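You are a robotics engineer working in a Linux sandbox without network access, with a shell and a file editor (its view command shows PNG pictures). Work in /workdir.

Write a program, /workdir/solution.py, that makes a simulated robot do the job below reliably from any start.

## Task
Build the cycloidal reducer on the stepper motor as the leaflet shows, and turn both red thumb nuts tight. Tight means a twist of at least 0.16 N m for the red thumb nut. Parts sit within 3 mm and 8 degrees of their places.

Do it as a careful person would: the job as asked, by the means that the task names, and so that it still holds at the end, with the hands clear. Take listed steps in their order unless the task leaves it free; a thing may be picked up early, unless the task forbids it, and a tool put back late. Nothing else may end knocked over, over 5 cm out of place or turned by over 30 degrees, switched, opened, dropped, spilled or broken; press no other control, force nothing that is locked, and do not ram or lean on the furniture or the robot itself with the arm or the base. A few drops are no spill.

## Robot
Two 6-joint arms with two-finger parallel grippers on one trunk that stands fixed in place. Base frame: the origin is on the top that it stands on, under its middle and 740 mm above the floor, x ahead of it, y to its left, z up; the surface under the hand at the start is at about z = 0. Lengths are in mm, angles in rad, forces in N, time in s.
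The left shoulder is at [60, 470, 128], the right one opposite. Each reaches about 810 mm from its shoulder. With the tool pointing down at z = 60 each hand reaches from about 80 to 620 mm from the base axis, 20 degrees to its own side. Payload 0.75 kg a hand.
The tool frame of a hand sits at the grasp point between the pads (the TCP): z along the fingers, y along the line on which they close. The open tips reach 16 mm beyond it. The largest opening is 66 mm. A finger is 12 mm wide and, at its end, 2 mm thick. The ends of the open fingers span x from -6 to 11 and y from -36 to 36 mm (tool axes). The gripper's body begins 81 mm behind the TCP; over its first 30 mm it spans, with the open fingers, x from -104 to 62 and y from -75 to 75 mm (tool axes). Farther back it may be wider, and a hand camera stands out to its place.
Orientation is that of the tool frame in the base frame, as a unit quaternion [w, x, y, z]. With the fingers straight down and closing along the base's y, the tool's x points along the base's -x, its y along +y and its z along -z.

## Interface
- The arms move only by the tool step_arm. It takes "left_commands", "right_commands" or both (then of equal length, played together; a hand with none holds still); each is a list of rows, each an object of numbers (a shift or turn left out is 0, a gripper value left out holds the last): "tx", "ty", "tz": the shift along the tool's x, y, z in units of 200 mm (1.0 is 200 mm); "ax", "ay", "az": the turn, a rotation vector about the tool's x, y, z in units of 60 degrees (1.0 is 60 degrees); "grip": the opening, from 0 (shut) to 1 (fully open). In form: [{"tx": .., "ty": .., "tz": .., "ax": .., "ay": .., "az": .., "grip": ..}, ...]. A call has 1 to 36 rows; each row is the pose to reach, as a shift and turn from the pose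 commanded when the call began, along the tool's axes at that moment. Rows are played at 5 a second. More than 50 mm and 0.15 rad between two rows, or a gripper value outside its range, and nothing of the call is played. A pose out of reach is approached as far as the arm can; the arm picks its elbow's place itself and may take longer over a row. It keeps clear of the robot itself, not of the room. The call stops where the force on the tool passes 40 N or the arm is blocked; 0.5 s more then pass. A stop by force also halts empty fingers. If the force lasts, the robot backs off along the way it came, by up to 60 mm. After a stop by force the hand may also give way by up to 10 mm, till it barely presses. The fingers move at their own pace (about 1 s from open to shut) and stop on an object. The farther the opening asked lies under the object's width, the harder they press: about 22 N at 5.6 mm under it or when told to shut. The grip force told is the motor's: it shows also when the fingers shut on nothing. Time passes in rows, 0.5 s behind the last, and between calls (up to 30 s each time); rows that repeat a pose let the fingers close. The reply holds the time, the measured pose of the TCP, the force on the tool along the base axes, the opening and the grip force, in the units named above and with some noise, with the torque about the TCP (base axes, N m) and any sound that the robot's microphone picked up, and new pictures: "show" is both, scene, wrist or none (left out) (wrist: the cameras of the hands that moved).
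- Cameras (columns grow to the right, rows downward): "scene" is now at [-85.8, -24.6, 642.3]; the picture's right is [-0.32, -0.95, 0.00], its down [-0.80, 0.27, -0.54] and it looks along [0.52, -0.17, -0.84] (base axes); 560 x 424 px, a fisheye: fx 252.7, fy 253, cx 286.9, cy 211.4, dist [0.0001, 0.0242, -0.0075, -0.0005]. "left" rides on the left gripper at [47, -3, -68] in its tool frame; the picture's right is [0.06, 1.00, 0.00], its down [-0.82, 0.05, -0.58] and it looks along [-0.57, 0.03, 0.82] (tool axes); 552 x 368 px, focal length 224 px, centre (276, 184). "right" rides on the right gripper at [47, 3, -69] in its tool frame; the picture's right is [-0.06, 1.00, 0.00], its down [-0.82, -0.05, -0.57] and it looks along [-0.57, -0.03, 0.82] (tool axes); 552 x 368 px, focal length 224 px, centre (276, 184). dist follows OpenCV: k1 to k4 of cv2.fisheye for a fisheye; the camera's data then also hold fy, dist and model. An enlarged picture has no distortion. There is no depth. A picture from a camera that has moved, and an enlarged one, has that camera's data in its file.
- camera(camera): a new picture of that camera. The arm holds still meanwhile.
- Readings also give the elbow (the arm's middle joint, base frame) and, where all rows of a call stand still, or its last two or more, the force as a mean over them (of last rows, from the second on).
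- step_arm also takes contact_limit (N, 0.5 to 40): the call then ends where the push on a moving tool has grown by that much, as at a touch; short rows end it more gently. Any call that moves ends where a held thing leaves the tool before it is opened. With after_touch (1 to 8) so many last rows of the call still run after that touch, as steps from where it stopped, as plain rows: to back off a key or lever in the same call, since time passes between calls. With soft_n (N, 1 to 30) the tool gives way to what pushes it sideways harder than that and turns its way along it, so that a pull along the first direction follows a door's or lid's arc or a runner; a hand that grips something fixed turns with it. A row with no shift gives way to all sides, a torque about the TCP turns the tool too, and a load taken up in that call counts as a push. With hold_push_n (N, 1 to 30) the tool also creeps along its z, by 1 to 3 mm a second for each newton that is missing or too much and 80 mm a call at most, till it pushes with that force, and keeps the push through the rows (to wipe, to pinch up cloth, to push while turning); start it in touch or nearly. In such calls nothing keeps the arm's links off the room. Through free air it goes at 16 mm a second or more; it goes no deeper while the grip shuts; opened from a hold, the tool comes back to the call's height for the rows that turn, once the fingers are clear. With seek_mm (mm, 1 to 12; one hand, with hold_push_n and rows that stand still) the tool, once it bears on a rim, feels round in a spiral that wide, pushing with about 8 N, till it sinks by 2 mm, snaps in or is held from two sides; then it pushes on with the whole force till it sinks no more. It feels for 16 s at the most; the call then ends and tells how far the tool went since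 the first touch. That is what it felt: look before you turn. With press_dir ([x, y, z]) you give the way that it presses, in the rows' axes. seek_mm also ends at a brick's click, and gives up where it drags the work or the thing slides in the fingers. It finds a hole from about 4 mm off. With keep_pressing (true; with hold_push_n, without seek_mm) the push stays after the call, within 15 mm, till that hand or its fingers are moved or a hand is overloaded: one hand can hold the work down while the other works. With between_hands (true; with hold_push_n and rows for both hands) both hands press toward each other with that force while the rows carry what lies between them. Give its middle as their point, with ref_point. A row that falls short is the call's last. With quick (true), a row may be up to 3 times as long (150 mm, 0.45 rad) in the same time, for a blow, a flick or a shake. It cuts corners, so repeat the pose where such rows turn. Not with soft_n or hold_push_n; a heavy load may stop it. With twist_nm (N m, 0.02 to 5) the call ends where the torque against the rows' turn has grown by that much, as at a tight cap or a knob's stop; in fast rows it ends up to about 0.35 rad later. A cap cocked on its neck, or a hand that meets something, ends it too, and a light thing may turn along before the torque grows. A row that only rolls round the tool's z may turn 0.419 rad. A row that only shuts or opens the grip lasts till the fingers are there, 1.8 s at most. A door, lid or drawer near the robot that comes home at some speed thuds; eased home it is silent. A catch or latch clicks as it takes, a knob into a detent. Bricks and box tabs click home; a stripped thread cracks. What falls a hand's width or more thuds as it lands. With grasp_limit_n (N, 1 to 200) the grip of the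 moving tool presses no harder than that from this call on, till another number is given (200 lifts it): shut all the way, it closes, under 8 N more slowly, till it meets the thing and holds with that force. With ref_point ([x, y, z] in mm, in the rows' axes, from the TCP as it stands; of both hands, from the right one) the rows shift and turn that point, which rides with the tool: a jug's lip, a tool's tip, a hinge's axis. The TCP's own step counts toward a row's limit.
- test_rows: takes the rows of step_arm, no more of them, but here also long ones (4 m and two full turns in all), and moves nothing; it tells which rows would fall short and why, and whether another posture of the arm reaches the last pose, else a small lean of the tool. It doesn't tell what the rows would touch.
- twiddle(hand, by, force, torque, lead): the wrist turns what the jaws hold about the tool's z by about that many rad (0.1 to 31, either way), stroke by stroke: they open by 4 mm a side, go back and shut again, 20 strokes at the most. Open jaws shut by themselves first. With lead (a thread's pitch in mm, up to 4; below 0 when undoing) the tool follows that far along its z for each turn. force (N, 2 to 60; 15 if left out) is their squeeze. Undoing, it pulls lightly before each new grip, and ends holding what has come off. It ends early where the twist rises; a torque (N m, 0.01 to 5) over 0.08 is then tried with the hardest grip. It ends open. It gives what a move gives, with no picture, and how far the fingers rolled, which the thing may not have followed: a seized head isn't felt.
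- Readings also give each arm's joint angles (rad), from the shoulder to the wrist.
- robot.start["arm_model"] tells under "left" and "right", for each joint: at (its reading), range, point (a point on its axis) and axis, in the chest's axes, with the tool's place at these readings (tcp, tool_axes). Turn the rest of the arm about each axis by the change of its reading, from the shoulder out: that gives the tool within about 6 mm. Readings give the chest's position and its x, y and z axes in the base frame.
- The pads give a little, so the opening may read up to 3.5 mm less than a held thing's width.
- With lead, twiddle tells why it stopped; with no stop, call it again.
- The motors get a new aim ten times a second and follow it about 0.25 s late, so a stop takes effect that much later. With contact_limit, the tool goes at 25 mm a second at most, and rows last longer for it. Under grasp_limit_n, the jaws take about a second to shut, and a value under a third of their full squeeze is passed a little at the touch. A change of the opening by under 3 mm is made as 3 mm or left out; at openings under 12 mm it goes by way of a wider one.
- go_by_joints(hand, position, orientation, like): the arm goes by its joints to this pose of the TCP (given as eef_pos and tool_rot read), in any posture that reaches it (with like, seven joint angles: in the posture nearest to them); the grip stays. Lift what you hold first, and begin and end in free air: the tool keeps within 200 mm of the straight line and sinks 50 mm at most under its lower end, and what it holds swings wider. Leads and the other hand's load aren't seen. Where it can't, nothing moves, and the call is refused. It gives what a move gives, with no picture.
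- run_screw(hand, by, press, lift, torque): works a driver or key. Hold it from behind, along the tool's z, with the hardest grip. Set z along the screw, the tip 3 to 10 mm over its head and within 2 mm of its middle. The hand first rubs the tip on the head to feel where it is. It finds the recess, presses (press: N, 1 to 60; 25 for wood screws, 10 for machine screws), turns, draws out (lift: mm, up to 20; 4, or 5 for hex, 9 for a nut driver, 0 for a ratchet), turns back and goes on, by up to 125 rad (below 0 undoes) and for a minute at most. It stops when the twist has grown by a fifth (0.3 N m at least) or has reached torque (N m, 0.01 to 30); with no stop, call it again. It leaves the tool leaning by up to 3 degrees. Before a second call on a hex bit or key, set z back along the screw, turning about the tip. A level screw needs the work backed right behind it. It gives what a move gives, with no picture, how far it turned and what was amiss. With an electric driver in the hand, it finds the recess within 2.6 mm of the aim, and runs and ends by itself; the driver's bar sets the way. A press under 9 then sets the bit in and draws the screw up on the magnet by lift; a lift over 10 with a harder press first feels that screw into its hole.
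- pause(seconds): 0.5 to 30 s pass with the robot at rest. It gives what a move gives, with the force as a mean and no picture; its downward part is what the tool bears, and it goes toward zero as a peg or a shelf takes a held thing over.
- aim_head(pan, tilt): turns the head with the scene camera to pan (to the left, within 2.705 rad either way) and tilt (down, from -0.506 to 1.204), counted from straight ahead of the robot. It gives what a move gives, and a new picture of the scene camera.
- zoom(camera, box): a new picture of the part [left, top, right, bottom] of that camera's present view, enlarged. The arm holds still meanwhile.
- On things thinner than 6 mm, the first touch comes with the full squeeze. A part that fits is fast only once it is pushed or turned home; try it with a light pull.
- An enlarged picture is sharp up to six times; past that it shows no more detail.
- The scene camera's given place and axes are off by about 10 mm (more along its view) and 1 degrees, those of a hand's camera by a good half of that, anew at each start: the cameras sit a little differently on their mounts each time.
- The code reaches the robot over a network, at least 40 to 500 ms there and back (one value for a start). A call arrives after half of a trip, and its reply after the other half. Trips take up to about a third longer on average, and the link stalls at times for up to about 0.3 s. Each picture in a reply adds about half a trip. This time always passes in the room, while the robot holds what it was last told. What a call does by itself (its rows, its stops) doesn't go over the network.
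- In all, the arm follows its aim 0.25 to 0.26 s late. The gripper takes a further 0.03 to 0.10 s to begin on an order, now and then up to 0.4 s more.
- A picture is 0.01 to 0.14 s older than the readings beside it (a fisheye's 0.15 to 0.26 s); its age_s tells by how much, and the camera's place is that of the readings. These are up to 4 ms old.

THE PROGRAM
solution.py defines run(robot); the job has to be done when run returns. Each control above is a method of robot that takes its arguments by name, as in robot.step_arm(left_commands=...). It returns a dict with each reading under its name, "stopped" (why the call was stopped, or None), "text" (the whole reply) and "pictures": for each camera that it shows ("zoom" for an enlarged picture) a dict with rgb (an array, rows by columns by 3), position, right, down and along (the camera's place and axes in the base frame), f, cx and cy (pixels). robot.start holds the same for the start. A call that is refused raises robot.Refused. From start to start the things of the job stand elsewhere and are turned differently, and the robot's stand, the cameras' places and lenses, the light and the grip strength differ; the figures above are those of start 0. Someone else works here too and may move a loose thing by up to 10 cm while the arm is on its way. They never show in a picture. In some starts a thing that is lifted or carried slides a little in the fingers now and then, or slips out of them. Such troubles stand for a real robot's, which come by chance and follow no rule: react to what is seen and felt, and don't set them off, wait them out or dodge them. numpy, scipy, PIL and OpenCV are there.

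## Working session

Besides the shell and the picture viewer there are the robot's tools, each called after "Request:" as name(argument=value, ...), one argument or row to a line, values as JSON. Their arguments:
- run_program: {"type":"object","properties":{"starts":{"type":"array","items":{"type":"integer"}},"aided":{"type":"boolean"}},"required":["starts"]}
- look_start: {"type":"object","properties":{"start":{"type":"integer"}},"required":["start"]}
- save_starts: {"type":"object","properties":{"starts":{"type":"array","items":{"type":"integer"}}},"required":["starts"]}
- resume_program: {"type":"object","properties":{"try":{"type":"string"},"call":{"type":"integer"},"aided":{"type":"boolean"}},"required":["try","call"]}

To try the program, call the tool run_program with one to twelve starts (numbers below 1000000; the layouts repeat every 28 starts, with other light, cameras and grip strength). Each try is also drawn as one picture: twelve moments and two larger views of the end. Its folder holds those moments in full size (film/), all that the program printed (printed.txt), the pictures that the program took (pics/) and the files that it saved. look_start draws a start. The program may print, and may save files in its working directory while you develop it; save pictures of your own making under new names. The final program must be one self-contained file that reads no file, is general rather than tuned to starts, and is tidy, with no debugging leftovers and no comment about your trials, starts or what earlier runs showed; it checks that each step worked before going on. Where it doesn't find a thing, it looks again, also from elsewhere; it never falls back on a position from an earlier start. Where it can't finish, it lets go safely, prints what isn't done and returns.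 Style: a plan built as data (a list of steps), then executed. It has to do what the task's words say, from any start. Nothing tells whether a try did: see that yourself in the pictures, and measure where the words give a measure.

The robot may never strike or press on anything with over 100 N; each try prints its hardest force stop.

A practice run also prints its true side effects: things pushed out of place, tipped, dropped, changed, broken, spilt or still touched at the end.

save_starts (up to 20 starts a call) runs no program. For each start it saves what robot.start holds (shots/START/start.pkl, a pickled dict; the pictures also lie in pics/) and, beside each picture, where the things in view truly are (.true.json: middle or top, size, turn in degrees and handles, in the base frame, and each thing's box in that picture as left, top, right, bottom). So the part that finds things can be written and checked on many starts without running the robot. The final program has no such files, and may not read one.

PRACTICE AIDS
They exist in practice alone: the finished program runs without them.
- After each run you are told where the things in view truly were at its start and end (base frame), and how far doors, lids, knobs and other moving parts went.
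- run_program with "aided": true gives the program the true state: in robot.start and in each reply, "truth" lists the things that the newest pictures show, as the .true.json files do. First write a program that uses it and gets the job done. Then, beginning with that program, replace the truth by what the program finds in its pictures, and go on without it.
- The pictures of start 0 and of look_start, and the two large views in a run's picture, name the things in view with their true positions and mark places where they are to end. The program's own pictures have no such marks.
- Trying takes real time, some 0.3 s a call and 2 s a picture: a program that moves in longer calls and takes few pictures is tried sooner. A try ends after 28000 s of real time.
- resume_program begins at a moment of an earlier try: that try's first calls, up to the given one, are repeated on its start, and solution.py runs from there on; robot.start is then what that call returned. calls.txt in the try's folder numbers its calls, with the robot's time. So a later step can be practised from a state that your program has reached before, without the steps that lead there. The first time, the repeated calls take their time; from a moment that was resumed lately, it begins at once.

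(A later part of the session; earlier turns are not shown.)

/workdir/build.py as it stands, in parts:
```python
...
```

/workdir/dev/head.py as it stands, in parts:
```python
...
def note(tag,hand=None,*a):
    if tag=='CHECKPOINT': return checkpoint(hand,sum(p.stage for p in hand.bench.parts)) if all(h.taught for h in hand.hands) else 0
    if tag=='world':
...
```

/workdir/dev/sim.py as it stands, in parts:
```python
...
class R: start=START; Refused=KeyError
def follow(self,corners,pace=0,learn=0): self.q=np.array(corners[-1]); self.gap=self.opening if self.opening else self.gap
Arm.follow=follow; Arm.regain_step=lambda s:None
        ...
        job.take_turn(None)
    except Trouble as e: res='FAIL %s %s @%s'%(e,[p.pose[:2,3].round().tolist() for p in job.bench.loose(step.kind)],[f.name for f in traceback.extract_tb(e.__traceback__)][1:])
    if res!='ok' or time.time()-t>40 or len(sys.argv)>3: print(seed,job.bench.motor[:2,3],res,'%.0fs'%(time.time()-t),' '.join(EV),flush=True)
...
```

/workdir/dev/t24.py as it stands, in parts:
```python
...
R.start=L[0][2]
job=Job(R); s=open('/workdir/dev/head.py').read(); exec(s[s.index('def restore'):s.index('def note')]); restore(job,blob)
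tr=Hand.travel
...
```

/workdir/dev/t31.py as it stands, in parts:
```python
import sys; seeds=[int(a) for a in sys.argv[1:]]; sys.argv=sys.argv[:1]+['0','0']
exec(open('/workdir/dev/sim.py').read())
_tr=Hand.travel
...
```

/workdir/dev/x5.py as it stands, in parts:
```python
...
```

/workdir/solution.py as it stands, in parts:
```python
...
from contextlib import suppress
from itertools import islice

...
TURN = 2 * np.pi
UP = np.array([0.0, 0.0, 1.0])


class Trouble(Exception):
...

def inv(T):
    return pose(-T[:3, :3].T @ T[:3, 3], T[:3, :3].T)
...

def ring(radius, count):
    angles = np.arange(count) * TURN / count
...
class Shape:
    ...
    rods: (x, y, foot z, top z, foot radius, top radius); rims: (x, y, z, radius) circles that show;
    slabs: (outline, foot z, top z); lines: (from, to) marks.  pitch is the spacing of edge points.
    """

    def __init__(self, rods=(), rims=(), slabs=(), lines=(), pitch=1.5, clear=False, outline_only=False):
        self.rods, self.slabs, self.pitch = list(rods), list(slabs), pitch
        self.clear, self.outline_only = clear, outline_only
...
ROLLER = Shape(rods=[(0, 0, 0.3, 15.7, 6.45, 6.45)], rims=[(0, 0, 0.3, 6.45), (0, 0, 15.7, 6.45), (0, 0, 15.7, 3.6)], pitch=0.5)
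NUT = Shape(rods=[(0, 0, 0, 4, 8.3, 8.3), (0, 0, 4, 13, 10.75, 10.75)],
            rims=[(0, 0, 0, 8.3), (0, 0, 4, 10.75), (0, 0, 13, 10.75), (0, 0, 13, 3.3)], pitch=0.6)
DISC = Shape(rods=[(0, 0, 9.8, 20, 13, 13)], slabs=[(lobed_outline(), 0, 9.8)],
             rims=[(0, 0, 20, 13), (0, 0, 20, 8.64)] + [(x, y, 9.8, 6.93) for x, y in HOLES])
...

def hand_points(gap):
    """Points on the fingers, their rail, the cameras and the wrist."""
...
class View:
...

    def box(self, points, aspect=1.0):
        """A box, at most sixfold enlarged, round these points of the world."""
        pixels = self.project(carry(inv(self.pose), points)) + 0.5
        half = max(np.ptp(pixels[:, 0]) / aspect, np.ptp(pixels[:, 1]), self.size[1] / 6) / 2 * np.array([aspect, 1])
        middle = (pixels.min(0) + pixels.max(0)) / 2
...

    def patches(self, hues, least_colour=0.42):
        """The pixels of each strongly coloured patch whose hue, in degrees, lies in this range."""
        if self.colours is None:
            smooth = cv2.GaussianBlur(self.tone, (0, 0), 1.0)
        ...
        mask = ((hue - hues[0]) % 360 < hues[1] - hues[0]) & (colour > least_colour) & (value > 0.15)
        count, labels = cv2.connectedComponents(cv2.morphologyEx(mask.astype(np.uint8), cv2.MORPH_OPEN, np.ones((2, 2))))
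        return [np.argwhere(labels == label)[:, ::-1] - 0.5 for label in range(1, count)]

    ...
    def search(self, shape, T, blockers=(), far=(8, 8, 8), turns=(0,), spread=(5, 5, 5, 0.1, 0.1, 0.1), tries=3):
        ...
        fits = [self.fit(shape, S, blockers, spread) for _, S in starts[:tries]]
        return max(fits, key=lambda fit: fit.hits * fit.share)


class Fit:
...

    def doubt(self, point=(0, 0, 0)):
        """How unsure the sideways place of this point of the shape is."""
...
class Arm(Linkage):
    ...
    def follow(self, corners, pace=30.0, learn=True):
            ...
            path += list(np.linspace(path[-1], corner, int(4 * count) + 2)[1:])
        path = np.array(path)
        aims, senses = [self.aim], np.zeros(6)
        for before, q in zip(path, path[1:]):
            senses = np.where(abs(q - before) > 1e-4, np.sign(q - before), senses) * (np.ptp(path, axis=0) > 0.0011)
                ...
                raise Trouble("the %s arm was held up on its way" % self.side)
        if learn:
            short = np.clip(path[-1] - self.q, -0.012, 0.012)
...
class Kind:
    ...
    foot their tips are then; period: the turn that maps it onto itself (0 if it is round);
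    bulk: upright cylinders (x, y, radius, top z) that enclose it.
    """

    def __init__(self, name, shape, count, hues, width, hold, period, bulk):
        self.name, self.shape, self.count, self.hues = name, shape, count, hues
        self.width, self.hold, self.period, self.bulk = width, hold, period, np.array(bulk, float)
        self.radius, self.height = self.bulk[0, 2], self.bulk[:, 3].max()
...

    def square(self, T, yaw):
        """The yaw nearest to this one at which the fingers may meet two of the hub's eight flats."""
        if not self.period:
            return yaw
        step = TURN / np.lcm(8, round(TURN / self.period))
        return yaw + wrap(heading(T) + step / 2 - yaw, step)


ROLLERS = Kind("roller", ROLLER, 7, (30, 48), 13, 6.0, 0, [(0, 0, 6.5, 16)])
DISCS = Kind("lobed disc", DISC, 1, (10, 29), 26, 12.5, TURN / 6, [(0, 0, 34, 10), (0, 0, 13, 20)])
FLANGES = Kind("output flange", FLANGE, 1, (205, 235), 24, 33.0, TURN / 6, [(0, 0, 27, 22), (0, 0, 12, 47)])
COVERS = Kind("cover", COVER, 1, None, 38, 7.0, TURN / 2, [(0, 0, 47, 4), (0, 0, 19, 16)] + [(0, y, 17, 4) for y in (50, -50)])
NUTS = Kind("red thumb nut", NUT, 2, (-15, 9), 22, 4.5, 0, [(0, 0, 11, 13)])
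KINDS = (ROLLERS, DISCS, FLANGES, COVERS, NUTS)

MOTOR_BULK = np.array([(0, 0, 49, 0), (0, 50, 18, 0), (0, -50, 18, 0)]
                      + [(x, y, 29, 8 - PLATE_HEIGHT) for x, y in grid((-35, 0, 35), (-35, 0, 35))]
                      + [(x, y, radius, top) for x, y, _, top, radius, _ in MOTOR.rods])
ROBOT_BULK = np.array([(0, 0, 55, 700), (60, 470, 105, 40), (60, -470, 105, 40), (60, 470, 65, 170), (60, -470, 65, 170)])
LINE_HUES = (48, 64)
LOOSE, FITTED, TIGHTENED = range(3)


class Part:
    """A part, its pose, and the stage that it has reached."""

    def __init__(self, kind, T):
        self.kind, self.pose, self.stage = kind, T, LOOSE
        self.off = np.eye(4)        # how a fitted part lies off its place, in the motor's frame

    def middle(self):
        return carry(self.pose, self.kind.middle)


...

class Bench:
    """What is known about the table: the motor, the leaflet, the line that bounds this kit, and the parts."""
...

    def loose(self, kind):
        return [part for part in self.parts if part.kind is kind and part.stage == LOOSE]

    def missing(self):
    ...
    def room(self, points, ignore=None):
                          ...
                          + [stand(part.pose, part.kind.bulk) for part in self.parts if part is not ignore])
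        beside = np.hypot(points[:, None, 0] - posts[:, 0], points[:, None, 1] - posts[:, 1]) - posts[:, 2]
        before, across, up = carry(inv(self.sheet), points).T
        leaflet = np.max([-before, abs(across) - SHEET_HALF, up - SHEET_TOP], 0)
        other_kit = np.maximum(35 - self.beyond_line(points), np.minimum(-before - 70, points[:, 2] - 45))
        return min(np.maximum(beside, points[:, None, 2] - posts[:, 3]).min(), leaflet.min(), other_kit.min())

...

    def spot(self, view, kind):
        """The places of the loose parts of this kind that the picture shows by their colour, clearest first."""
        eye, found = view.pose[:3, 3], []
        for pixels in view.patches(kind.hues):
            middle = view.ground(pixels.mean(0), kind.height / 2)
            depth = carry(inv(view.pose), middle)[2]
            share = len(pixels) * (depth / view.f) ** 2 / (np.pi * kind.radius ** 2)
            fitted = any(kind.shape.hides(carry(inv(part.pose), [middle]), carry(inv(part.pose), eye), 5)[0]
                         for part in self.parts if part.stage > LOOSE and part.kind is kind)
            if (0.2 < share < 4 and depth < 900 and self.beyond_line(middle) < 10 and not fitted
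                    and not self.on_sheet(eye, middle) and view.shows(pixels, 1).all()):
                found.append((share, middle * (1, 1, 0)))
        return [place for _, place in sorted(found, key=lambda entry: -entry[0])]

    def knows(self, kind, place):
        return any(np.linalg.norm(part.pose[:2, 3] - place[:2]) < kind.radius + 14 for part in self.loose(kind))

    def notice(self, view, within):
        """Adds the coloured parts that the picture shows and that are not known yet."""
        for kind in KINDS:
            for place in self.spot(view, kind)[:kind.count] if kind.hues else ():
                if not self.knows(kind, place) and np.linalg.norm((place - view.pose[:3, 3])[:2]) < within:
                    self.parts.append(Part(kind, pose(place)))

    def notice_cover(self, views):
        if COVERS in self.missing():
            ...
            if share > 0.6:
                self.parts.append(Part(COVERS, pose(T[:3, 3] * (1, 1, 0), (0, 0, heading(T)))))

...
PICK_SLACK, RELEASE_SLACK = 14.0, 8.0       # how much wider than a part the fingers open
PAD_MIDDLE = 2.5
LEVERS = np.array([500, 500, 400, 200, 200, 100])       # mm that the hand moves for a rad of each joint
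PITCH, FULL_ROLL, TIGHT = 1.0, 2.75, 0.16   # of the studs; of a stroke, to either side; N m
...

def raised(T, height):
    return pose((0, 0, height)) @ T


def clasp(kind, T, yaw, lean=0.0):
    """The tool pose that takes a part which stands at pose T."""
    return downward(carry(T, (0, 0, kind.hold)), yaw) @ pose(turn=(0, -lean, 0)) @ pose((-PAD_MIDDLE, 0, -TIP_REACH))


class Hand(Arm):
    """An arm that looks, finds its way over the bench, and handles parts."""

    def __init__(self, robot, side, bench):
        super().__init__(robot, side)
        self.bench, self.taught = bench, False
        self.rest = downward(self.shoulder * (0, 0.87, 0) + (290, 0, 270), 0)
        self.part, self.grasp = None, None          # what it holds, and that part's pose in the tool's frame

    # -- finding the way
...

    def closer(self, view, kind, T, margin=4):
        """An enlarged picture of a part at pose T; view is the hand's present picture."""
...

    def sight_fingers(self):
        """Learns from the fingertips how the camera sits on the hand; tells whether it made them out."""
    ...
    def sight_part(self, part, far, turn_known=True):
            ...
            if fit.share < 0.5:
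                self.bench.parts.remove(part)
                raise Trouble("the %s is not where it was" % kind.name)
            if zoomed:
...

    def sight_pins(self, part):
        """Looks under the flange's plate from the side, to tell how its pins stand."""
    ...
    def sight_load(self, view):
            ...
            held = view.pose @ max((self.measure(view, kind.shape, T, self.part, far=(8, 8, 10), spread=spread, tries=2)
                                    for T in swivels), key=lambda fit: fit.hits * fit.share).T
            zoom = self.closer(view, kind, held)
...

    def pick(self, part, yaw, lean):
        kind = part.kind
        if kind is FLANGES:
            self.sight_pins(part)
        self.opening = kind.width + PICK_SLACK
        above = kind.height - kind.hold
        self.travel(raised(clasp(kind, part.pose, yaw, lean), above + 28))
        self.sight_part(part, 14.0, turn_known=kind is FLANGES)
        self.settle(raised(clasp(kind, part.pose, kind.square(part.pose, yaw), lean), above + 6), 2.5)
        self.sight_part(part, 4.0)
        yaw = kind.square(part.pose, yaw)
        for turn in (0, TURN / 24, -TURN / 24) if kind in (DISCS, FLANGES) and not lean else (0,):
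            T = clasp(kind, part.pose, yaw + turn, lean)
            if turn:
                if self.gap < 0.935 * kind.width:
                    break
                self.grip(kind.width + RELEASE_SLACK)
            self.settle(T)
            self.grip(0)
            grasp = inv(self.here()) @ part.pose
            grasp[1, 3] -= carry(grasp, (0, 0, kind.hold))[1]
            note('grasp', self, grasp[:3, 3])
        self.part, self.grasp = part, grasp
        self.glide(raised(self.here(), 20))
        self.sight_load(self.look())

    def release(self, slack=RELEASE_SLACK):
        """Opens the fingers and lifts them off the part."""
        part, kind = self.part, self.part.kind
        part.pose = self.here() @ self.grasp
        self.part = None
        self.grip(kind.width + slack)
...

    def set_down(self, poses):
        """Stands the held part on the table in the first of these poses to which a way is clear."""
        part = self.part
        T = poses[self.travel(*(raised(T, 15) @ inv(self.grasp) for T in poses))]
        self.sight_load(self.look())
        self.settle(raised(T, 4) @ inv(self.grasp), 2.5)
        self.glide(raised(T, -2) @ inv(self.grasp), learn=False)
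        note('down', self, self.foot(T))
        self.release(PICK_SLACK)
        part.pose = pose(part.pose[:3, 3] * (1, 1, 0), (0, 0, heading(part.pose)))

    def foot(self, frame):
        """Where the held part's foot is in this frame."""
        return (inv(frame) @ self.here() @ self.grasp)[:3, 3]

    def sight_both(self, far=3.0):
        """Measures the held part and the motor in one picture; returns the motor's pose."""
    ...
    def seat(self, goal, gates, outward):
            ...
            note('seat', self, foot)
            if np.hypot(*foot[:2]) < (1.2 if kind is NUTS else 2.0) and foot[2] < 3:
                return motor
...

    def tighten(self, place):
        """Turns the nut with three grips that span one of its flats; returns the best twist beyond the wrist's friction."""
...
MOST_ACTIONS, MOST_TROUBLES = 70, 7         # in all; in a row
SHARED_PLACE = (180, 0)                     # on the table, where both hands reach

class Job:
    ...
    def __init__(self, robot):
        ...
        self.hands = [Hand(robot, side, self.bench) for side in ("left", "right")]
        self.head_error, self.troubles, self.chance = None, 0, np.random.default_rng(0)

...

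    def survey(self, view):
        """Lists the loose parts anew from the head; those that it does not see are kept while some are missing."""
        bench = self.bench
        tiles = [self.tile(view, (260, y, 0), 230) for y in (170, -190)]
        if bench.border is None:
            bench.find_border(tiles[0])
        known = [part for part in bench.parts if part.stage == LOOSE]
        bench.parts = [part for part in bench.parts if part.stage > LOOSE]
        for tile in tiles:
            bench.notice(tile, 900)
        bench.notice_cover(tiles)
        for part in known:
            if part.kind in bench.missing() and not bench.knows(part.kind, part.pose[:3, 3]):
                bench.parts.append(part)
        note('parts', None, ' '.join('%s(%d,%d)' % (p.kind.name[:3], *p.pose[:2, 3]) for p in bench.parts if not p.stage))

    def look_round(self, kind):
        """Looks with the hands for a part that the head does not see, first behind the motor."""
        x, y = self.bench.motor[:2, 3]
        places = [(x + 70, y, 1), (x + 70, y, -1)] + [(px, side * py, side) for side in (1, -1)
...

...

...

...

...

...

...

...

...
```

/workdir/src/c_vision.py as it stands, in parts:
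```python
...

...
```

View /workdir/pics/m.png

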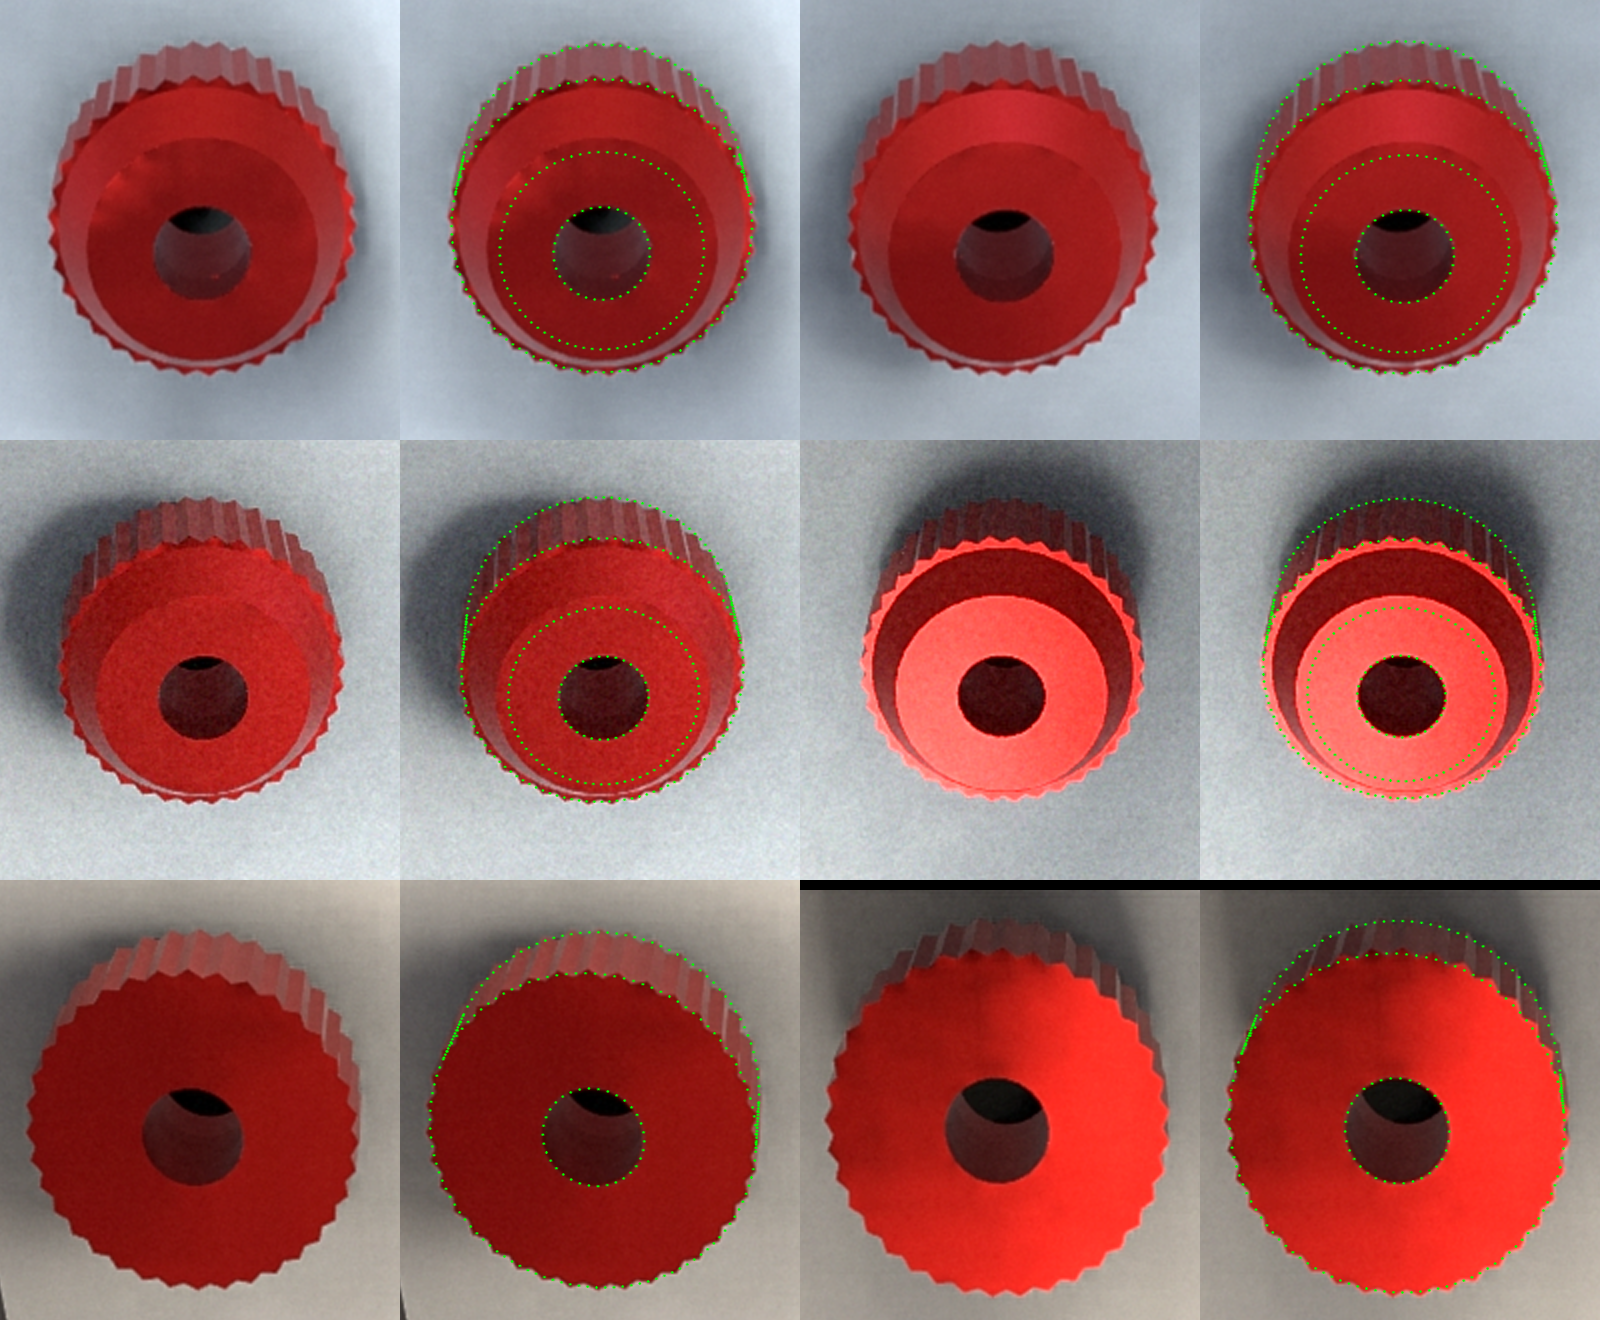

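```bash
cd /workdir && cat > /tmp/e3.py <<'E'
exec(open('/workdir/dev/ed.py').read())
H='/workdir/src/h_plan.py'
# ---- shapes
cut(B,"NUT = Shape(","DISC = Shape(",'''NUT = Shape(rods=[(0, 0, 0, 4, 7.85, 10), (0, 0, 4, 13, 10.75, 10.75)], pitch=0.6, finest=3.0,
            rims=[(0, 0, 0, 3.3), (0, 0, 0, 7.85), (0, 0, 4, 10.75), (0, 0, 13, 10.75), (0, 0, 13, 3.3)])
''')
sub(B,'''slabs: (outline, foot z, top z); lines: (from, to) marks.  pitch is the spacing of edge points.
''','''slabs: (outline, foot z, top z); lines: (from, to) marks.  pitch is the spacing of edge points, and
    finest the number of pixels a mm beyond which the real part shows detail that the shape lacks.
''')
sub(B,'''pitch=1.5, clear=False, outline_only=False):
        self.rods, self.slabs, self.pitch = list(rods), list(slabs), pitch''','''pitch=1.5, finest=20.0, clear=False, outline_only=False):
        self.rods, self.slabs, self.pitch, self.finest = list(rods), list(slabs), pitch, finest''')
sub(A,"UP = np.array([0.0, 0.0, 1.0])\n","UP = np.array([0.0, 0.0, 1.0])\nCHANCE = np.random.default_rng(0)       # varies an attempt that has to be repeated\n")
sub(A,'''def ring(radius''','''def standing(T):
    """Pose T set upright on the table."""
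    return pose(T[:3, 3] * (1, 1, 0), (0, 0, heading(T)))


def ring(radius''')
sub(C,'''    def box(self, points, aspect=1.0):
        """A box, at most sixfold enlarged, round these points of the world."""''','''    def box(self, points, aspect=1.0, most=6.0):
        """A box, enlarged at most so many times, round these points of the world."""''')
sub(C,"self.size[1] / 6) / 2","self.size[1] / most) / 2")
cut(C,"    def patches(","        if self.colours is None",'''    def patches(self, hues, least_colour=0.42, bodies=()):
        """The pixels of each strongly coloured patch whose hue, in degrees, lies in this range.

        What lies within one of the bodies, each given by its corners in the world, is left out.
        """
''')
sub(C,'''        count, labels = cv2.connectedComponents(cv2.morphologyEx(mask.astype(np.uint8), cv2.MORPH_OPEN, np.ones((2, 2))))
''','''        mask = mask.astype(np.uint8)
        for corners in bodies:
            pixels = np.round(self.project(carry(inv(self.pose), corners)).clip(-9999, 9999)).astype(np.int32)
            cv2.fillConvexPoly(mask, cv2.convexHull(pixels), 0)
        count, labels = cv2.connectedComponents(cv2.morphologyEx(mask, cv2.MORPH_OPEN, np.ones((2, 2))))
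''')
# ---- arm: no row too long
cut(D,"        aims, senses = [self.aim], np.zeros(6)\n","        if learn:",'''        aim, senses, rows = self.aim, np.zeros(6), []
        for before, q in zip(path, path[1:]):
            senses = np.where(abs(q - before) > 1e-4, np.sign(q - before), senses) * (np.ptp(path, axis=0) > 0.0011)
            last, aim = aim, np.where((senses == 0) & STICKY, aim, q + self.lead(q, senses))
            count = int(self.rows_between(last, aim, 46.0, 0.14)) + 1
            rows += [(between, q) for between in np.linspace(last, aim, count + 1)[1:]]
        rows += rows[-1:] * (2 if len(rows) > 4 else 1)
        for first in range(0, len(rows), 24):
            aims, expected = zip(*rows[first:first + 24])
            self.play(aims)
            behind = self.nominal(expected[-1]) - self.nominal(self.q)
            if not self.in_step or np.linalg.norm(behind[:2, 3]) > 15:
                self.in_step = False
                raise Trouble("the %s arm was stopped on its way" % self.side)
''')
cut(D,"    def follow(self","        path = np.array(path)",'''    def rows_between(self, a, b, shift, turn):
        """How many rows of at most this shift and turn lead from posture a to posture b."""
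        probes = [self.nominal(q) for q in np.linspace(a, b, 5)]
        steps = [vector(inv(before) @ after) for before, after in zip(probes, probes[1:])]
        return 4 * max(max(np.linalg.norm(step[:3]) / shift, np.linalg.norm(step[3:]) / turn) for step in steps)

    def follow(self, corners, pace=30.0, learn=True):
        """Drives the joints straight from corner to corner, by at most pace mm a row."""
        path = [self.q]
        for corner in corners:
            path += list(np.linspace(path[-1], corner, int(self.rows_between(path[-1], corner, pace, 0.125)) + 2)[1:])
''')
# ---- bench
sub(E,'''    bulk: upright cylinders (x, y, radius, top z) that enclose it.
''','''    tumble: how far it is looked for tipped over; bulk: upright cylinders (x, y, radius, top z) that enclose it.
''')
sub(E,"hold, period, bulk):","hold, period, tumble, bulk):")
sub(E,"self.width, self.hold, self.period, self.bulk = width, hold, period, np.array(bulk, float)","self.width, self.hold, self.period, self.tumble, self.bulk = width, hold, period, tumble, np.array(bulk, float)")
cut(E,"    def square(","MOTOR_BULK = ",'''    def square(self, T, yaw):
        """The yaw nearest to this one at which the fingers close across the axis, on two of the hub's eight flats."""
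        if np.sin(slant(T)) > 0.25:
            return yaw + wrap(azimuth(T[:, 2]) - yaw, np.pi)
        if not self.period:
            return yaw
        step = TURN / np.lcm(8, round(TURN / self.period))
        return yaw + wrap(heading(T) + step / 2 - yaw, step)

    def envelope(self, T, margin):
        """Points round the part at pose T, this far from it."""
        rim = ring(self.radius + margin, 12)
        return carry(T, np.vstack([np.c_[rim, np.full(len(rim), z)] for z in (-margin / 2, self.height + margin / 2)]))

    def resting(self, T):
        """Pose T, raised or lowered till the part touches the height zero."""
        return raised(T, -carry(T, self.shape.corners)[:, 2].min())

    def attitudes(self):
        """The ways in which a fallen part may rest with its middle over the origin."""
        return [self.resting(pose(turn=swing(UP, axis)) @ spin(turn) @ pose(-self.middle))
                for axis in sphere(120) if axis[2] >= np.cos(self.tumble) for turn in np.arange(0, self.period + 0.01, 0.27)]


ROLLERS = Kind("roller", ROLLER, 7, (30, 48), 13, 6.0, 0, 1.65, [(0, 0, 6.5, 16)])
DISCS = Kind("lobed disc", DISC, 1, (10, 29), 26, 12.5, TURN / 6, 0.8, [(0, 0, 34, 10), (0, 0, 13, 20)])
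FLANGES = Kind("output flange", FLANGE, 1, (205, 235), 24, 33.0, TURN / 6, 2.3, [(0, 0, 27, 22), (0, 0, 12, 47)])
COVERS = Kind("cover", COVER, 1, None, 38, 7.0, TURN / 2, 0.7,
              [(0, 0, 47, 4), (0, 0, 19, 16), (0, 50, 17, 4), (0, -50, 17, 4)])
NUTS = Kind("red thumb nut", NUT, 2, (-15, 9), 22, 4.5, 0, np.pi, [(0, 0, 11, 13)])
KINDS = (ROLLERS, DISCS, FLANGES, COVERS, NUTS)

''')
cut(E,"LOOSE, FITTED, TIGHTENED = range(3)","class Bench:",'''DOUBTFUL, LOOSE, FITTED, TIGHTENED = range(4)       # a loose part stands upright on the table; a doubtful one may not


class Part:
    """A part, its pose, and the stage that it has reached."""

    def __init__(self, kind, T, stage=LOOSE):
        self.kind, self.pose, self.stage = kind, T, stage
        self.off = np.eye(4)        # how a fitted part lies off its place, in the motor's frame

    def middle(self):
        return carry(self.pose, self.kind.middle)

    def near(self, kind, place):
        return self.kind is kind and np.linalg.norm(self.pose[:2, 3] - place[:2]) < kind.radius + 14


def stand(T, bulk):
    """Upright cylinders given in frame T, in the world."""
    tops = carry(T, bulk[:, [0, 1, 3]])
    return np.c_[tops[:, :2], bulk[:, 2], tops[:, 2] + bulk[:, 2] * np.sin(slant(T))]


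def clearance(points, posts):
    """The least distance from the points to these upright cylinders."""
    beside = np.hypot(points[:, None, 0] - posts[:, 0], points[:, None, 1] - posts[:, 1]) - posts[:, 2]
    return np.maximum(beside, points[:, None, 2] - posts[:, 3]).min()


''')
sub(E,'''    def loose(self, kind):
        return [part for part in self.parts if part.kind is kind and part.stage == LOOSE]
''','''    def having(self, kind, *stages):
        return [part for part in self.parts if part.kind is kind and part.stage in stages]

    def forget(self, *parts):
        self.parts = [part for part in self.parts if part not in parts]
''')
sub(E,'''        beside = np.hypot(points[:, None, 0] - posts[:, 0], points[:, None, 1] - posts[:, 1]) - posts[:, 2]
        before,''','''        before,''')
sub(E,"return min(np.maximum(beside, points[:, None, 2] - posts[:, 3]).min(), leaflet.min(), other_kit.min())","return min(clearance(points, posts), leaflet.min(), other_kit.min())")
cut(E,"    def spot(self","    def notice_cover",'''    def spot(self, view, kind):
        """Where on the table the picture shows the colour of unknown parts of this kind, clearest first."""
        eye, found = view.pose[:3, 3], []
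        fitted = [kind.envelope(part.pose, 4) for part in self.having(kind, FITTED, TIGHTENED)]
        for pixels in view.patches(kind.hues, bodies=fitted) if kind.hues else ():
            middle = view.ground(pixels.mean(0), kind.height / 2)
            depth = carry(inv(view.pose), middle)[2]
            share = len(pixels) * (depth / view.f) ** 2 / (np.pi * kind.radius ** 2)
            if (0.2 < share < 7 and depth < 900 and self.beyond_line(middle) < 10
                    and not self.on_sheet(eye, middle) and view.shows(pixels, 1).all()):
                found.append((share, middle * (1, 1, 0)))
        return [place for _, place in sorted(found, key=lambda entry: -entry[0])[:kind.count] if not self.knows(kind, place)]

    def knows(self, kind, place):
        return any(part.near(kind, place) for part in self.having(kind, DOUBTFUL, LOOSE))

    def notice(self, view, within):
        """Adds the coloured parts that the picture shows and that are not known yet."""
        for kind in KINDS:
            for place in self.spot(view, kind):
                if not self.knows(kind, place) and np.linalg.norm((place - view.pose[:3, 3])[:2]) < within:
                    self.parts.append(Part(kind, pose(place)))

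''')
sub(E,"Part(COVERS, pose(T[:3, 3] * (1, 1, 0), (0, 0, heading(T))))","Part(COVERS, standing(T))")
# ---- hand
cut(F,"def raised(T, height):","class Hand(",'''def clasp(kind, T, yaw, lean=0.0):
    """The tool pose that takes a part at pose T, with the fingertips clear of the table."""
    waist = carry(T, (0, 0, kind.hold + OVERLAP))
    waist[2] = max(waist[2], OVERLAP * np.cos(lean) + 5 * abs(np.sin(lean)) + 1.5)
    return downward(waist, yaw) @ pose(turn=(0, -lean, 0)) @ pose((-PAD_MIDDLE, 0, OVERLAP - TIP_REACH))


def off_table(T):
    """Whether the hand keeps off the table at tool pose T; its far parts need more room than the fingertips."""
    points = hand_points(FULL_GAP)
    return (carry(T, points)[:, 2] - 0.06 * (TIP_REACH - points[:, 2])).min() > -0.5


''')
sub(A,"def inv(T):","def raised(T, height):\n    return pose((0, 0, height)) @ T\n\n\ndef inv(T):")
sub(F,"PAD_MIDDLE = 2.5\n","PAD_MIDDLE, OVERLAP = 2.5, 4.0              # where the pads hold a part: along the tool's x, and behind their tips\n")
cut(F,"    def closer(self","    def sight_fingers",'''    def overlook(self, place):
        """Goes to where the camera looks down on this place, from a side picked by chance."""
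        self.opening = FULL_GAP
        poses = [downward((*(place - back * way), 160), azimuth(way))
                 for back in (40, 110, 180) for way in CHANCE.permutation(ring(1, 12))]
        self.travel(*(T for T in poses if self.reaches(T) and self.bench.room(carry(T, self.body())) > 20))

    def closer(self, view, kind, T, margin=4):
        """An enlarged picture of a part at pose T; view is the hand's present picture."""
        depth = (inv(view.pose) @ T)[2, 3]
        box = view.box(kind.envelope(T, margin), 1.5, np.clip(kind.shape.finest * depth / view.f, 1, 6))
        if min(box[2] - box[0], box[3] - box[1]) < 40 or box[3] - box[1] > 0.7 * view.size[1] or (kind is NUTS and depth < 125):
            return view
        zoom = View(self.robot.zoom(camera=self.side, box=box)["pictures"]["zoom"])
        zoom.pose = view.pose @ inv(view.given) @ zoom.given
        return zoom

    def blockers(self, view, shape, T, subject=None):
        """What may hide a shape at pose T: everything but the subject itself."""
        camera, tool = inv(view.pose), self.here()
        if self.part:
            self.part.pose = tool @ self.grasp
        blockers = [(hull, camera @ tool, 1.0) for hull in finger_hulls(self.part.kind.width if self.part else self.gap)]
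        blockers += [(part.kind.shape, camera @ part.pose, 1.0) for part in self.bench.parts
                     if part is not subject and np.linalg.norm(part.pose[:3, 3] - T[:3, 3]) < 110]
        return blockers + [(MOTOR, camera @ self.bench.motor, 0.5)] * (shape is not MOTOR)

    def measure(self, view, shape, T, subject=None, **search):
        """The fit of a shape near pose T."""
        return view.search(shape, inv(view.pose) @ T, self.blockers(view, shape, T, subject), **search)

    def make_out(self, view, kind, point):
        """The pose of a fallen part on the line of sight to this point, on the table or on the motor, if there is one."""
        def on_line(T, level):
            place = view.ground(pixel, level + carry(T, kind.middle)[2])
            return pose((*place[:2], level)) @ T

        pixel, attitudes = view.project(carry(inv(view.pose), point)), kind.attitudes()
        levels = [0] + [level for level in PLATE_HEIGHT + np.arange(2, 52, 12)
                        if np.linalg.norm((on_line(attitudes[0], level) - self.bench.motor)[:2, 3]) < 75]
        zoom, fits = self.closer(view, kind, on_line(attitudes[0], levels[-1]), kind.radius), []
        for level in levels:
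            starts = [on_line(T, level) for T in attitudes]
            fits.append(zoom.rummage(kind.shape, [inv(zoom.pose) @ T for T in starts], np.hypot(2 * kind.radius, kind.height),
                                     self.blockers(zoom, kind.shape, starts[0])))
        fit = max(fits, key=Fit.worth)
        note('madeout', self, fit, zoom, kind.shape, zoom.pose @ fit.T)
        return zoom.pose @ fit.T if fit.share > 0.55 else None

    def seek(self, kind):
        """Adds the unknown parts of this kind that the hand's picture shows, as they lie."""
        bench, view = self.bench, self.look()
        points = [place + kind.middle for place in bench.spot(view, kind)]
        if kind is COVERS:
            bench.notice_cover([view])
            points = [carry(bench.motor, (0, 0, STUD_TOP))]
        for point in points:
            T = self.make_out(view, kind, point) if kind in bench.missing() else None
            if T is not None and all(np.linalg.norm(part.middle() - carry(T, kind.middle)) > kind.radius
                                     for part in bench.parts if part.kind is kind):
                upright = slant(T) < 0.3 and T[2, 3] < 12
                bench.parts.append(Part(kind, standing(T)) if upright else Part(kind, T, DOUBTFUL))
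                note('found', self, kind.name, carry(T, kind.middle), 'slant %.0f' % np.degrees(slant(T)))
                note('world')

''')
sub(C,"        return max(fits, key=lambda fit: fit.hits * fit.share)\n","        return max(fits, key=Fit.worth)\n")
sub(C,"max(fits, key=lambda fit: fit.hits * fit.share ** 2)","max(fits, key=Fit.worth)")
cut(C,"    def doubt(self",None,'''    def worth(self):
        return self.hits * self.share
''')
sub(F,"key=lambda fit: fit.hits * fit.share).T","key=Fit.worth).T")
sub(F,'''                self.bench.parts.remove(part)
''','''                self.bench.forget(part)
''')
sub(F,'''    def sight_pins(self''','''    def sight_fallen(self, part):
        """Measures a part that may lie anyhow."""
        view = self.closer(self.look(), part.kind, part.pose, 10)
        fit = self.measure(view, part.kind.shape, part.pose, part, far=(8, 8, 8), spread=(5, 5, 5, 0.15, 0.15, 0.15))
        note('fallen', self, fit, view, part.kind.shape, part.pose)
        if fit.share < 0.5:
            raise Trouble("the %s does not lie as it seemed to" % part.kind.name)
        part.pose = view.pose @ fit.T

    def sight_pins(self''')
cut(F,"    def pick(self","    def release(",'''    def pick(self, part, yaw, lean):
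        """Takes a part and lifts it; a lobed one is tried from three sides if the fingers miss its hub's flats."""
        def sight(far, turn_known):
            return self.sight_part(part, far, turn_known) if loose else self.sight_fallen(part)

        kind, loose = part.kind, part.stage == LOOSE
        if loose and kind is FLANGES:
            self.sight_pins(part)
        self.opening = kind.width + PICK_SLACK
        above = kind.height - kind.hold
        self.travel(raised(clasp(kind, part.pose, yaw, lean), above + 28))
        sight(14.0, kind is FLANGES)
        self.settle(raised(clasp(kind, part.pose, kind.square(part.pose, yaw), lean), above + 6), 2.5)
        sight(4.0, True)
        yaw = kind.square(part.pose, yaw)
        for turn in (0, TURN / 24, -TURN / 24) if loose and kind in (DISCS, FLANGES) and not lean else (0,):
            T = clasp(kind, part.pose, yaw + turn, lean)
            if turn:
                if self.gap < 0.935 * kind.width:
                    break
                self.grip(kind.width + RELEASE_SLACK)
            self.settle(T)
            self.grip(0)
            grasp = inv(self.here()) @ part.pose
            grasp[1, 3] -= carry(grasp, (0, 0, kind.hold))[1]
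            note('grasp', self, grasp[:3, 3])
        self.part, self.grasp = part, grasp
        self.glide(raised(self.here(), 42 if part.pose[2, 3] > PLATE_HEIGHT - 10 else 20))
        self.sight_load(self.look())

''')
cut(F,"    def set_down(self","    def foot(",'''    def set_down(self, poses):
        """Leaves the held part on the table in the first of these poses to which a way is clear."""
        part = self.part
        T = poses[self.travel(*(raised(T, 15) @ inv(self.grasp) for T in poses))]
        sure = False
        with suppress(Trouble):
            self.sight_load(self.look())
            sure = slant(T) < 0.05
        if off_table(T @ inv(self.grasp)) or not sure:
            self.settle(raised(T, 4) @ inv(self.grasp), 2.5)
        self.glide(raised(T, -2) @ inv(self.grasp), learn=False)
        note('down', self, self.foot(T), slant(T))
        self.release(PICK_SLACK)
        part.pose, part.stage = standing(part.pose), part.stage if sure else DOUBTFUL

''')
sub(F,'''        if off_table(T @ inv(self.grasp)) or not sure:
            self.settle(raised(T, 4) @ inv(self.grasp), 2.5)''','''        self.settle(raised(T, 4) @ inv(self.grasp), 2.5)''')
sub(F,"< (1.2 if kind is NUTS else 2.0) and","< 2 and")
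# ---- job
cut(G,"    def survey(self","    def untaught",'''    def survey(self, view):
        """Lists the parts off the motor anew from the head; those that it does not see are kept while some are missing."""
        bench = self.bench
        tiles = [self.tile(view, (260, y, 0), 230) for y in (170, -190)]
        if bench.border is None:
            bench.find_border(tiles[0])
        known = [part for part in bench.parts if part.stage <= LOOSE]
        bench.forget(*known)
        for tile in tiles:
            bench.notice(tile, 900)
        for part in bench.parts if self.troubles else ():
            if part.stage == LOOSE and not any(old.stage == LOOSE and part.near(old.kind, old.pose[:3, 3]) for old in known):
                part.stage = DOUBTFUL
        bench.notice_cover(tiles)
        for old in known:
            if old.kind in bench.missing() and not bench.knows(old.kind, old.pose[:3, 3]):
                bench.parts.append(old)
        note('parts', None, ' '.join('%s%s(%d,%d)' % (p.kind.name[:3], '?' * (not p.stage), *p.pose[:2, 3]) for p in bench.parts if p.stage <= LOOSE))

    def overlook(self, place):
        """Brings the nearer hand over this place, and returns it."""
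        hand = self.hands[int(place[1] < 0)]
        self.take_turn(hand)
        hand.overlook(np.array(place))
        return hand

    def muster(self, kind):
        """Looks with the hands at the doubtful parts of this kind, and then everywhere till none is missing."""
        doubtful, (x, y) = self.bench.having(kind, DOUBTFUL), self.bench.motor[:2, 3]
        self.bench.forget(*doubtful)
        for place in ([part.pose[:2, 3] for part in doubtful] * 2 + [(x, y), (x + 90, y + 30), (x + 90, y - 30), (x, y)]
                      + [(px, side * py) for px, py in ((200, 60), (400, 220), (200, 250)) for side in (1, -1)]):
            with suppress(Trouble):
                if kind in self.bench.missing():
                    self.overlook(place).seek(kind)

''')
cut(G,"    def grips(self","    def stance(",'''    def grips(self, hand, part, lean=0.0):
        """The yaws at which the hand can take a part, with their merits; repeated trouble shuffles those."""
        kind, body = part.kind, hand_points(part.kind.width + PICK_SLACK)
        for yaw in np.unique(wrap(kind.square(part.pose, np.arange(24) * TURN / 24)).round(4)):
            T = clasp(kind, part.pose, yaw, lean)
            if not (hand.reaches(T) and hand.reaches(raised(T, 45)) and off_table(T)):
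                continue
            room = self.bench.room(carry(T, body), part)
            if room > 2 and clearance(carry(inv(part.pose) @ T, body), kind.bulk) > 0:
                sight = np.linspace(carry(part.pose, (0, 0, kind.height)), carry(raised(T, 20), hand.mount()[:3, 3]), 8)
                headroom = self.bench.room(carry(T, body[body[:, 2] < -80]), part)
                yield (min(room, 12) + min(self.bench.room(sight, part), 10) / 2 + min(headroom, 50) / 10 - 25 * abs(lean)
                       - abs(hand.posture(T)[0][5]) + CHANCE.normal(0, 2 * max(self.troubles - 1, 0)), yaw)

''')
sub(G,"self.head_error, self.troubles, self.chance = None, 0, np.random.default_rng(0)","self.head_error, self.troubles = None, 0")
cut(G,"    def shift(self","    def vacant(",'''    def berths(self, hand, part, grasp, spots, tilt):
        """The poses in which the hand can leave a part on these spots, tipped by tilt so that the hand leans less."""
        tip = part.kind.resting(pose(turn=tilt * unit(np.cross(UP, grasp[2, :3]))))
        for spot in spots if off_table(tip @ inv(grasp)) else ():
            T = self.stance(hand, part, grasp @ inv(tip), spot, 0)[1]
            if T is not None:
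                yield T @ tip

    def put_aside(self, hand, wishes=()):
        """Leaves the held part as upright as can be, on the first of these spots that suits or on any free one."""
        spots = [*wishes, *self.free_spots(hand.part)]
        hand.set_down(list(islice((T for tilt in TILTS for T in self.berths(hand, hand.part, hand.grasp, spots, tilt)), 5)))

    def shift(self, part, suits=lambda moved: True, tilt=0.0):
        """Moves a part to a free spot that suits; tells whether there was a way."""
        spots = self.free_spots(part)
        grips = [(merit, hand, yaw, lean) for hand in self.hands for lean in span(0.75, 0.15)
                 for merit, yaw in sorted(self.grips(hand, part, lean))[-2:]]
        for _, hand, yaw, lean in sorted(grips, key=lambda grip: -grip[0]):
            start = part.pose
            for T in self.berths(hand, part, inv(clasp(part.kind, start, yaw, lean)) @ start, spots, tilt):
                part.pose = T
                found, part.pose = suits(part), start
                if found:
                    note('relay', hand, part.kind.name, part.pose[:2, 3], yaw, lean, T[:2, 3], tilt)
                    self.take_turn(hand)
                    hand.pick(part, yaw, lean)
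                    self.put_aside(hand, [pose(T[:3, 3] * (1, 1, 0))])
                    return True
        return False

    def relay(self, parts, goals):
        """Moves one of these parts to where a hand can bring it straight to the motor, or else makes room there."""
        def remoteness(part):
            return np.linalg.norm(part.pose[:2, 3] - SHARED_PLACE)

        others = [part for part in self.bench.parts if part.stage == LOOSE and part not in parts and remoteness(part) < 160]
        if not (any(self.shift(part, lambda moved: any(self.deliveries([moved], goals))) for part in parts)
                or any(self.shift(part, lambda moved: remoteness(moved) > 180) for part in sorted(others, key=remoteness))):
            raise Trouble("no %s can be reached" % parts[0].kind.name)

    def retrieve(self, part, goals):
        """Accepts a fallen part that sits at one of the goals; any other is put on the table, upright or more nearly so."""
        period = part.kind.period or 1e-3
        for goal in goals:
            off = inv(goal) @ part.pose
            if np.hypot(*off[:2, 3]) < 5 and off[2, 3] < 6 and slant(off) < 0.25:
                goal = inv(self.bench.motor) @ goal @ spin(period * round(heading(off) / period))
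                with suppress(Trouble):
                    return self.accept(self.overlook(part.pose[:2, 3]), part, goal)
        if not any(self.shift(part, tilt=tilt) for tilt in TILTS):
            raise Trouble("the fallen %s cannot be picked up" % part.kind.name)

    def accept(self, hand, part, goal):
        """Counts a part as fitted once the hand has seen it at pose goal on the motor."""
        lies = hand.confirm(part, goal, 2.2)
        note('radial', hand, '%.2f' % (np.hypot(*lies[:2, 3]) - np.hypot(*goal[:2, 3])))
        part.off = pose((*carry(lies, (0, 0, part.kind.height))[:2], goal[2, 3]), (0, 0, heading(lies))) @ inv(goal)
        part.pose, part.stage = self.bench.motor @ goal, FITTED

''')
cut(G,"        motor, kind = self.bench.motor, step.kind\n","        choice = max(",'''        motor, kind, goals = self.bench.motor, step.kind, self.vacant(step)
        self.muster(kind)
        fallen, parts = self.bench.having(kind, DOUBTFUL), self.bench.having(kind, LOOSE)
        if fallen:
            return self.retrieve(fallen[0], goals)
        if not parts:
            raise Trouble("no %s is to be seen" % kind.name)
''')
cut(G,"        part.pose, part.stage = motor @ goal, LOOSE\n","    def tighten(",'''        part.pose, part.stage = motor @ goal, DOUBTFUL
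        self.accept(hand, part, goal)

''')
sub(G,"self.bench.parts.remove(nut)","nut.stage = DOUBTFUL")
cut(G,"    def put_aside(self, hand, wishes=()):\n        \"\"\"Stands","    def let_go","")
sub(G,"self.bench.parts = [part for part in self.bench.parts if part is not hand.part]","self.bench.forget(hand.part)")
sub(G,"SHARED_PLACE = ","TILTS = (0, 0.15, 0.3, 0.45, 1.57, 1.72, 1.87)      # left at the first four a part rights itself; at the others it lies\nSHARED_PLACE = ")
sub(B,"def hand_points(gap):","@lru_cache\ndef hand_points(gap):")
sub(A,"from itertools","from functools import lru_cache\nfrom itertools")
p='/workdir/dev/head.py'
sub(p,"sum(p.stage for p in hand.bench.parts)","sum(max(p.stage-1,0) for p in hand.bench.parts)")
sub('/workdir/dev/sim.py',"job.bench.loose(step.kind)","job.bench.having(step.kind,0,1)")
E
python3 /tmp/e3.py && python3 build.py dev/head.py dev/x5.py && python3 -m pyflakes solution.py 2>&1 | head; python3 dev/sim.py 400 6; python3 dev/t32.py all | grep -v rol
```

```text
python3.13: No module named pyflakes
400 ok7; 401 ok3; 402 ok7; 403 ok6; 404 ok5; 405 ok3; 9 red tilt 180 found 179 share 0.67 207 [-0.98  3.7   0.98] low 1.4 0.7s
9 red tilt 180 found 179 share 0.71 217 [-0.91  2.87  1.51] low 1.9 0.7s
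9 lob tilt 0 found 0 share 0.96 413 [ 0.83  3.86 -0.26] low -0.3 0.8s
9 lob tilt 0 found 0 share 0.97 426 [ 1.29  4.1  -0.79] low -0.9 0.8s
9 red tilt 180 found 179 share 0.71 221 [0.92 6.12 0.16] low 0.6 0.6s
9 red tilt 180 found 179 share 0.80 251 [1.34 6.02 1.01] low 1.4 0.6s
9 cov tilt 0 found 1 share 0.91 435 [1.21 6.4  0.39] low -0.0 1.3s
9 cov tilt 0 found 1 share 0.92 434 [1.74 6.56 0.65] low 0.0 1.2s
3 lob tilt 0 found 0 share 0.99 413 [ 8.58 -8.91 -1.16] low -1.2 0.8s
3 lob tilt 0 found 0 share 0.97 394 [ 9.12 -9.08 -1.27] low -1.4 0.8s
3 out tilt 120 found 120 share 0.71 439 [ 9.06 -8.71 -0.6 ] low -1.2 2.9s
3 out tilt 120 found 164 share 0.28 159 [ 6.74 -7.49 -4.7 ] low -8.6 2.9s
3 red tilt 0 found 1 share 0.61 139 [ 4.35 -8.24 -0.05] low 0.2 0.7s
3 red tilt 0 found 1 share 0.59 133 [ 4.49 -8.93 -1.03] low -0.6 0.7s
3 red tilt 0 found 2 share 0.60 135 [ 4.83 -9.61 -0.88] low -0.6 0.7s
3 red tilt 0 found 1 share 0.58 120 [ 4.95 -9.88 -1.71] low -1.4 0.7s
3 cov tilt 0 found 0 share 0.91 405 [ 2.57 -9.69 -0.55] low -0.8 1.3s
3 cov tilt 0 found 0 share 0.94 371 [ 2.68 -9.9  -0.37] low -0.7 1.3s
```

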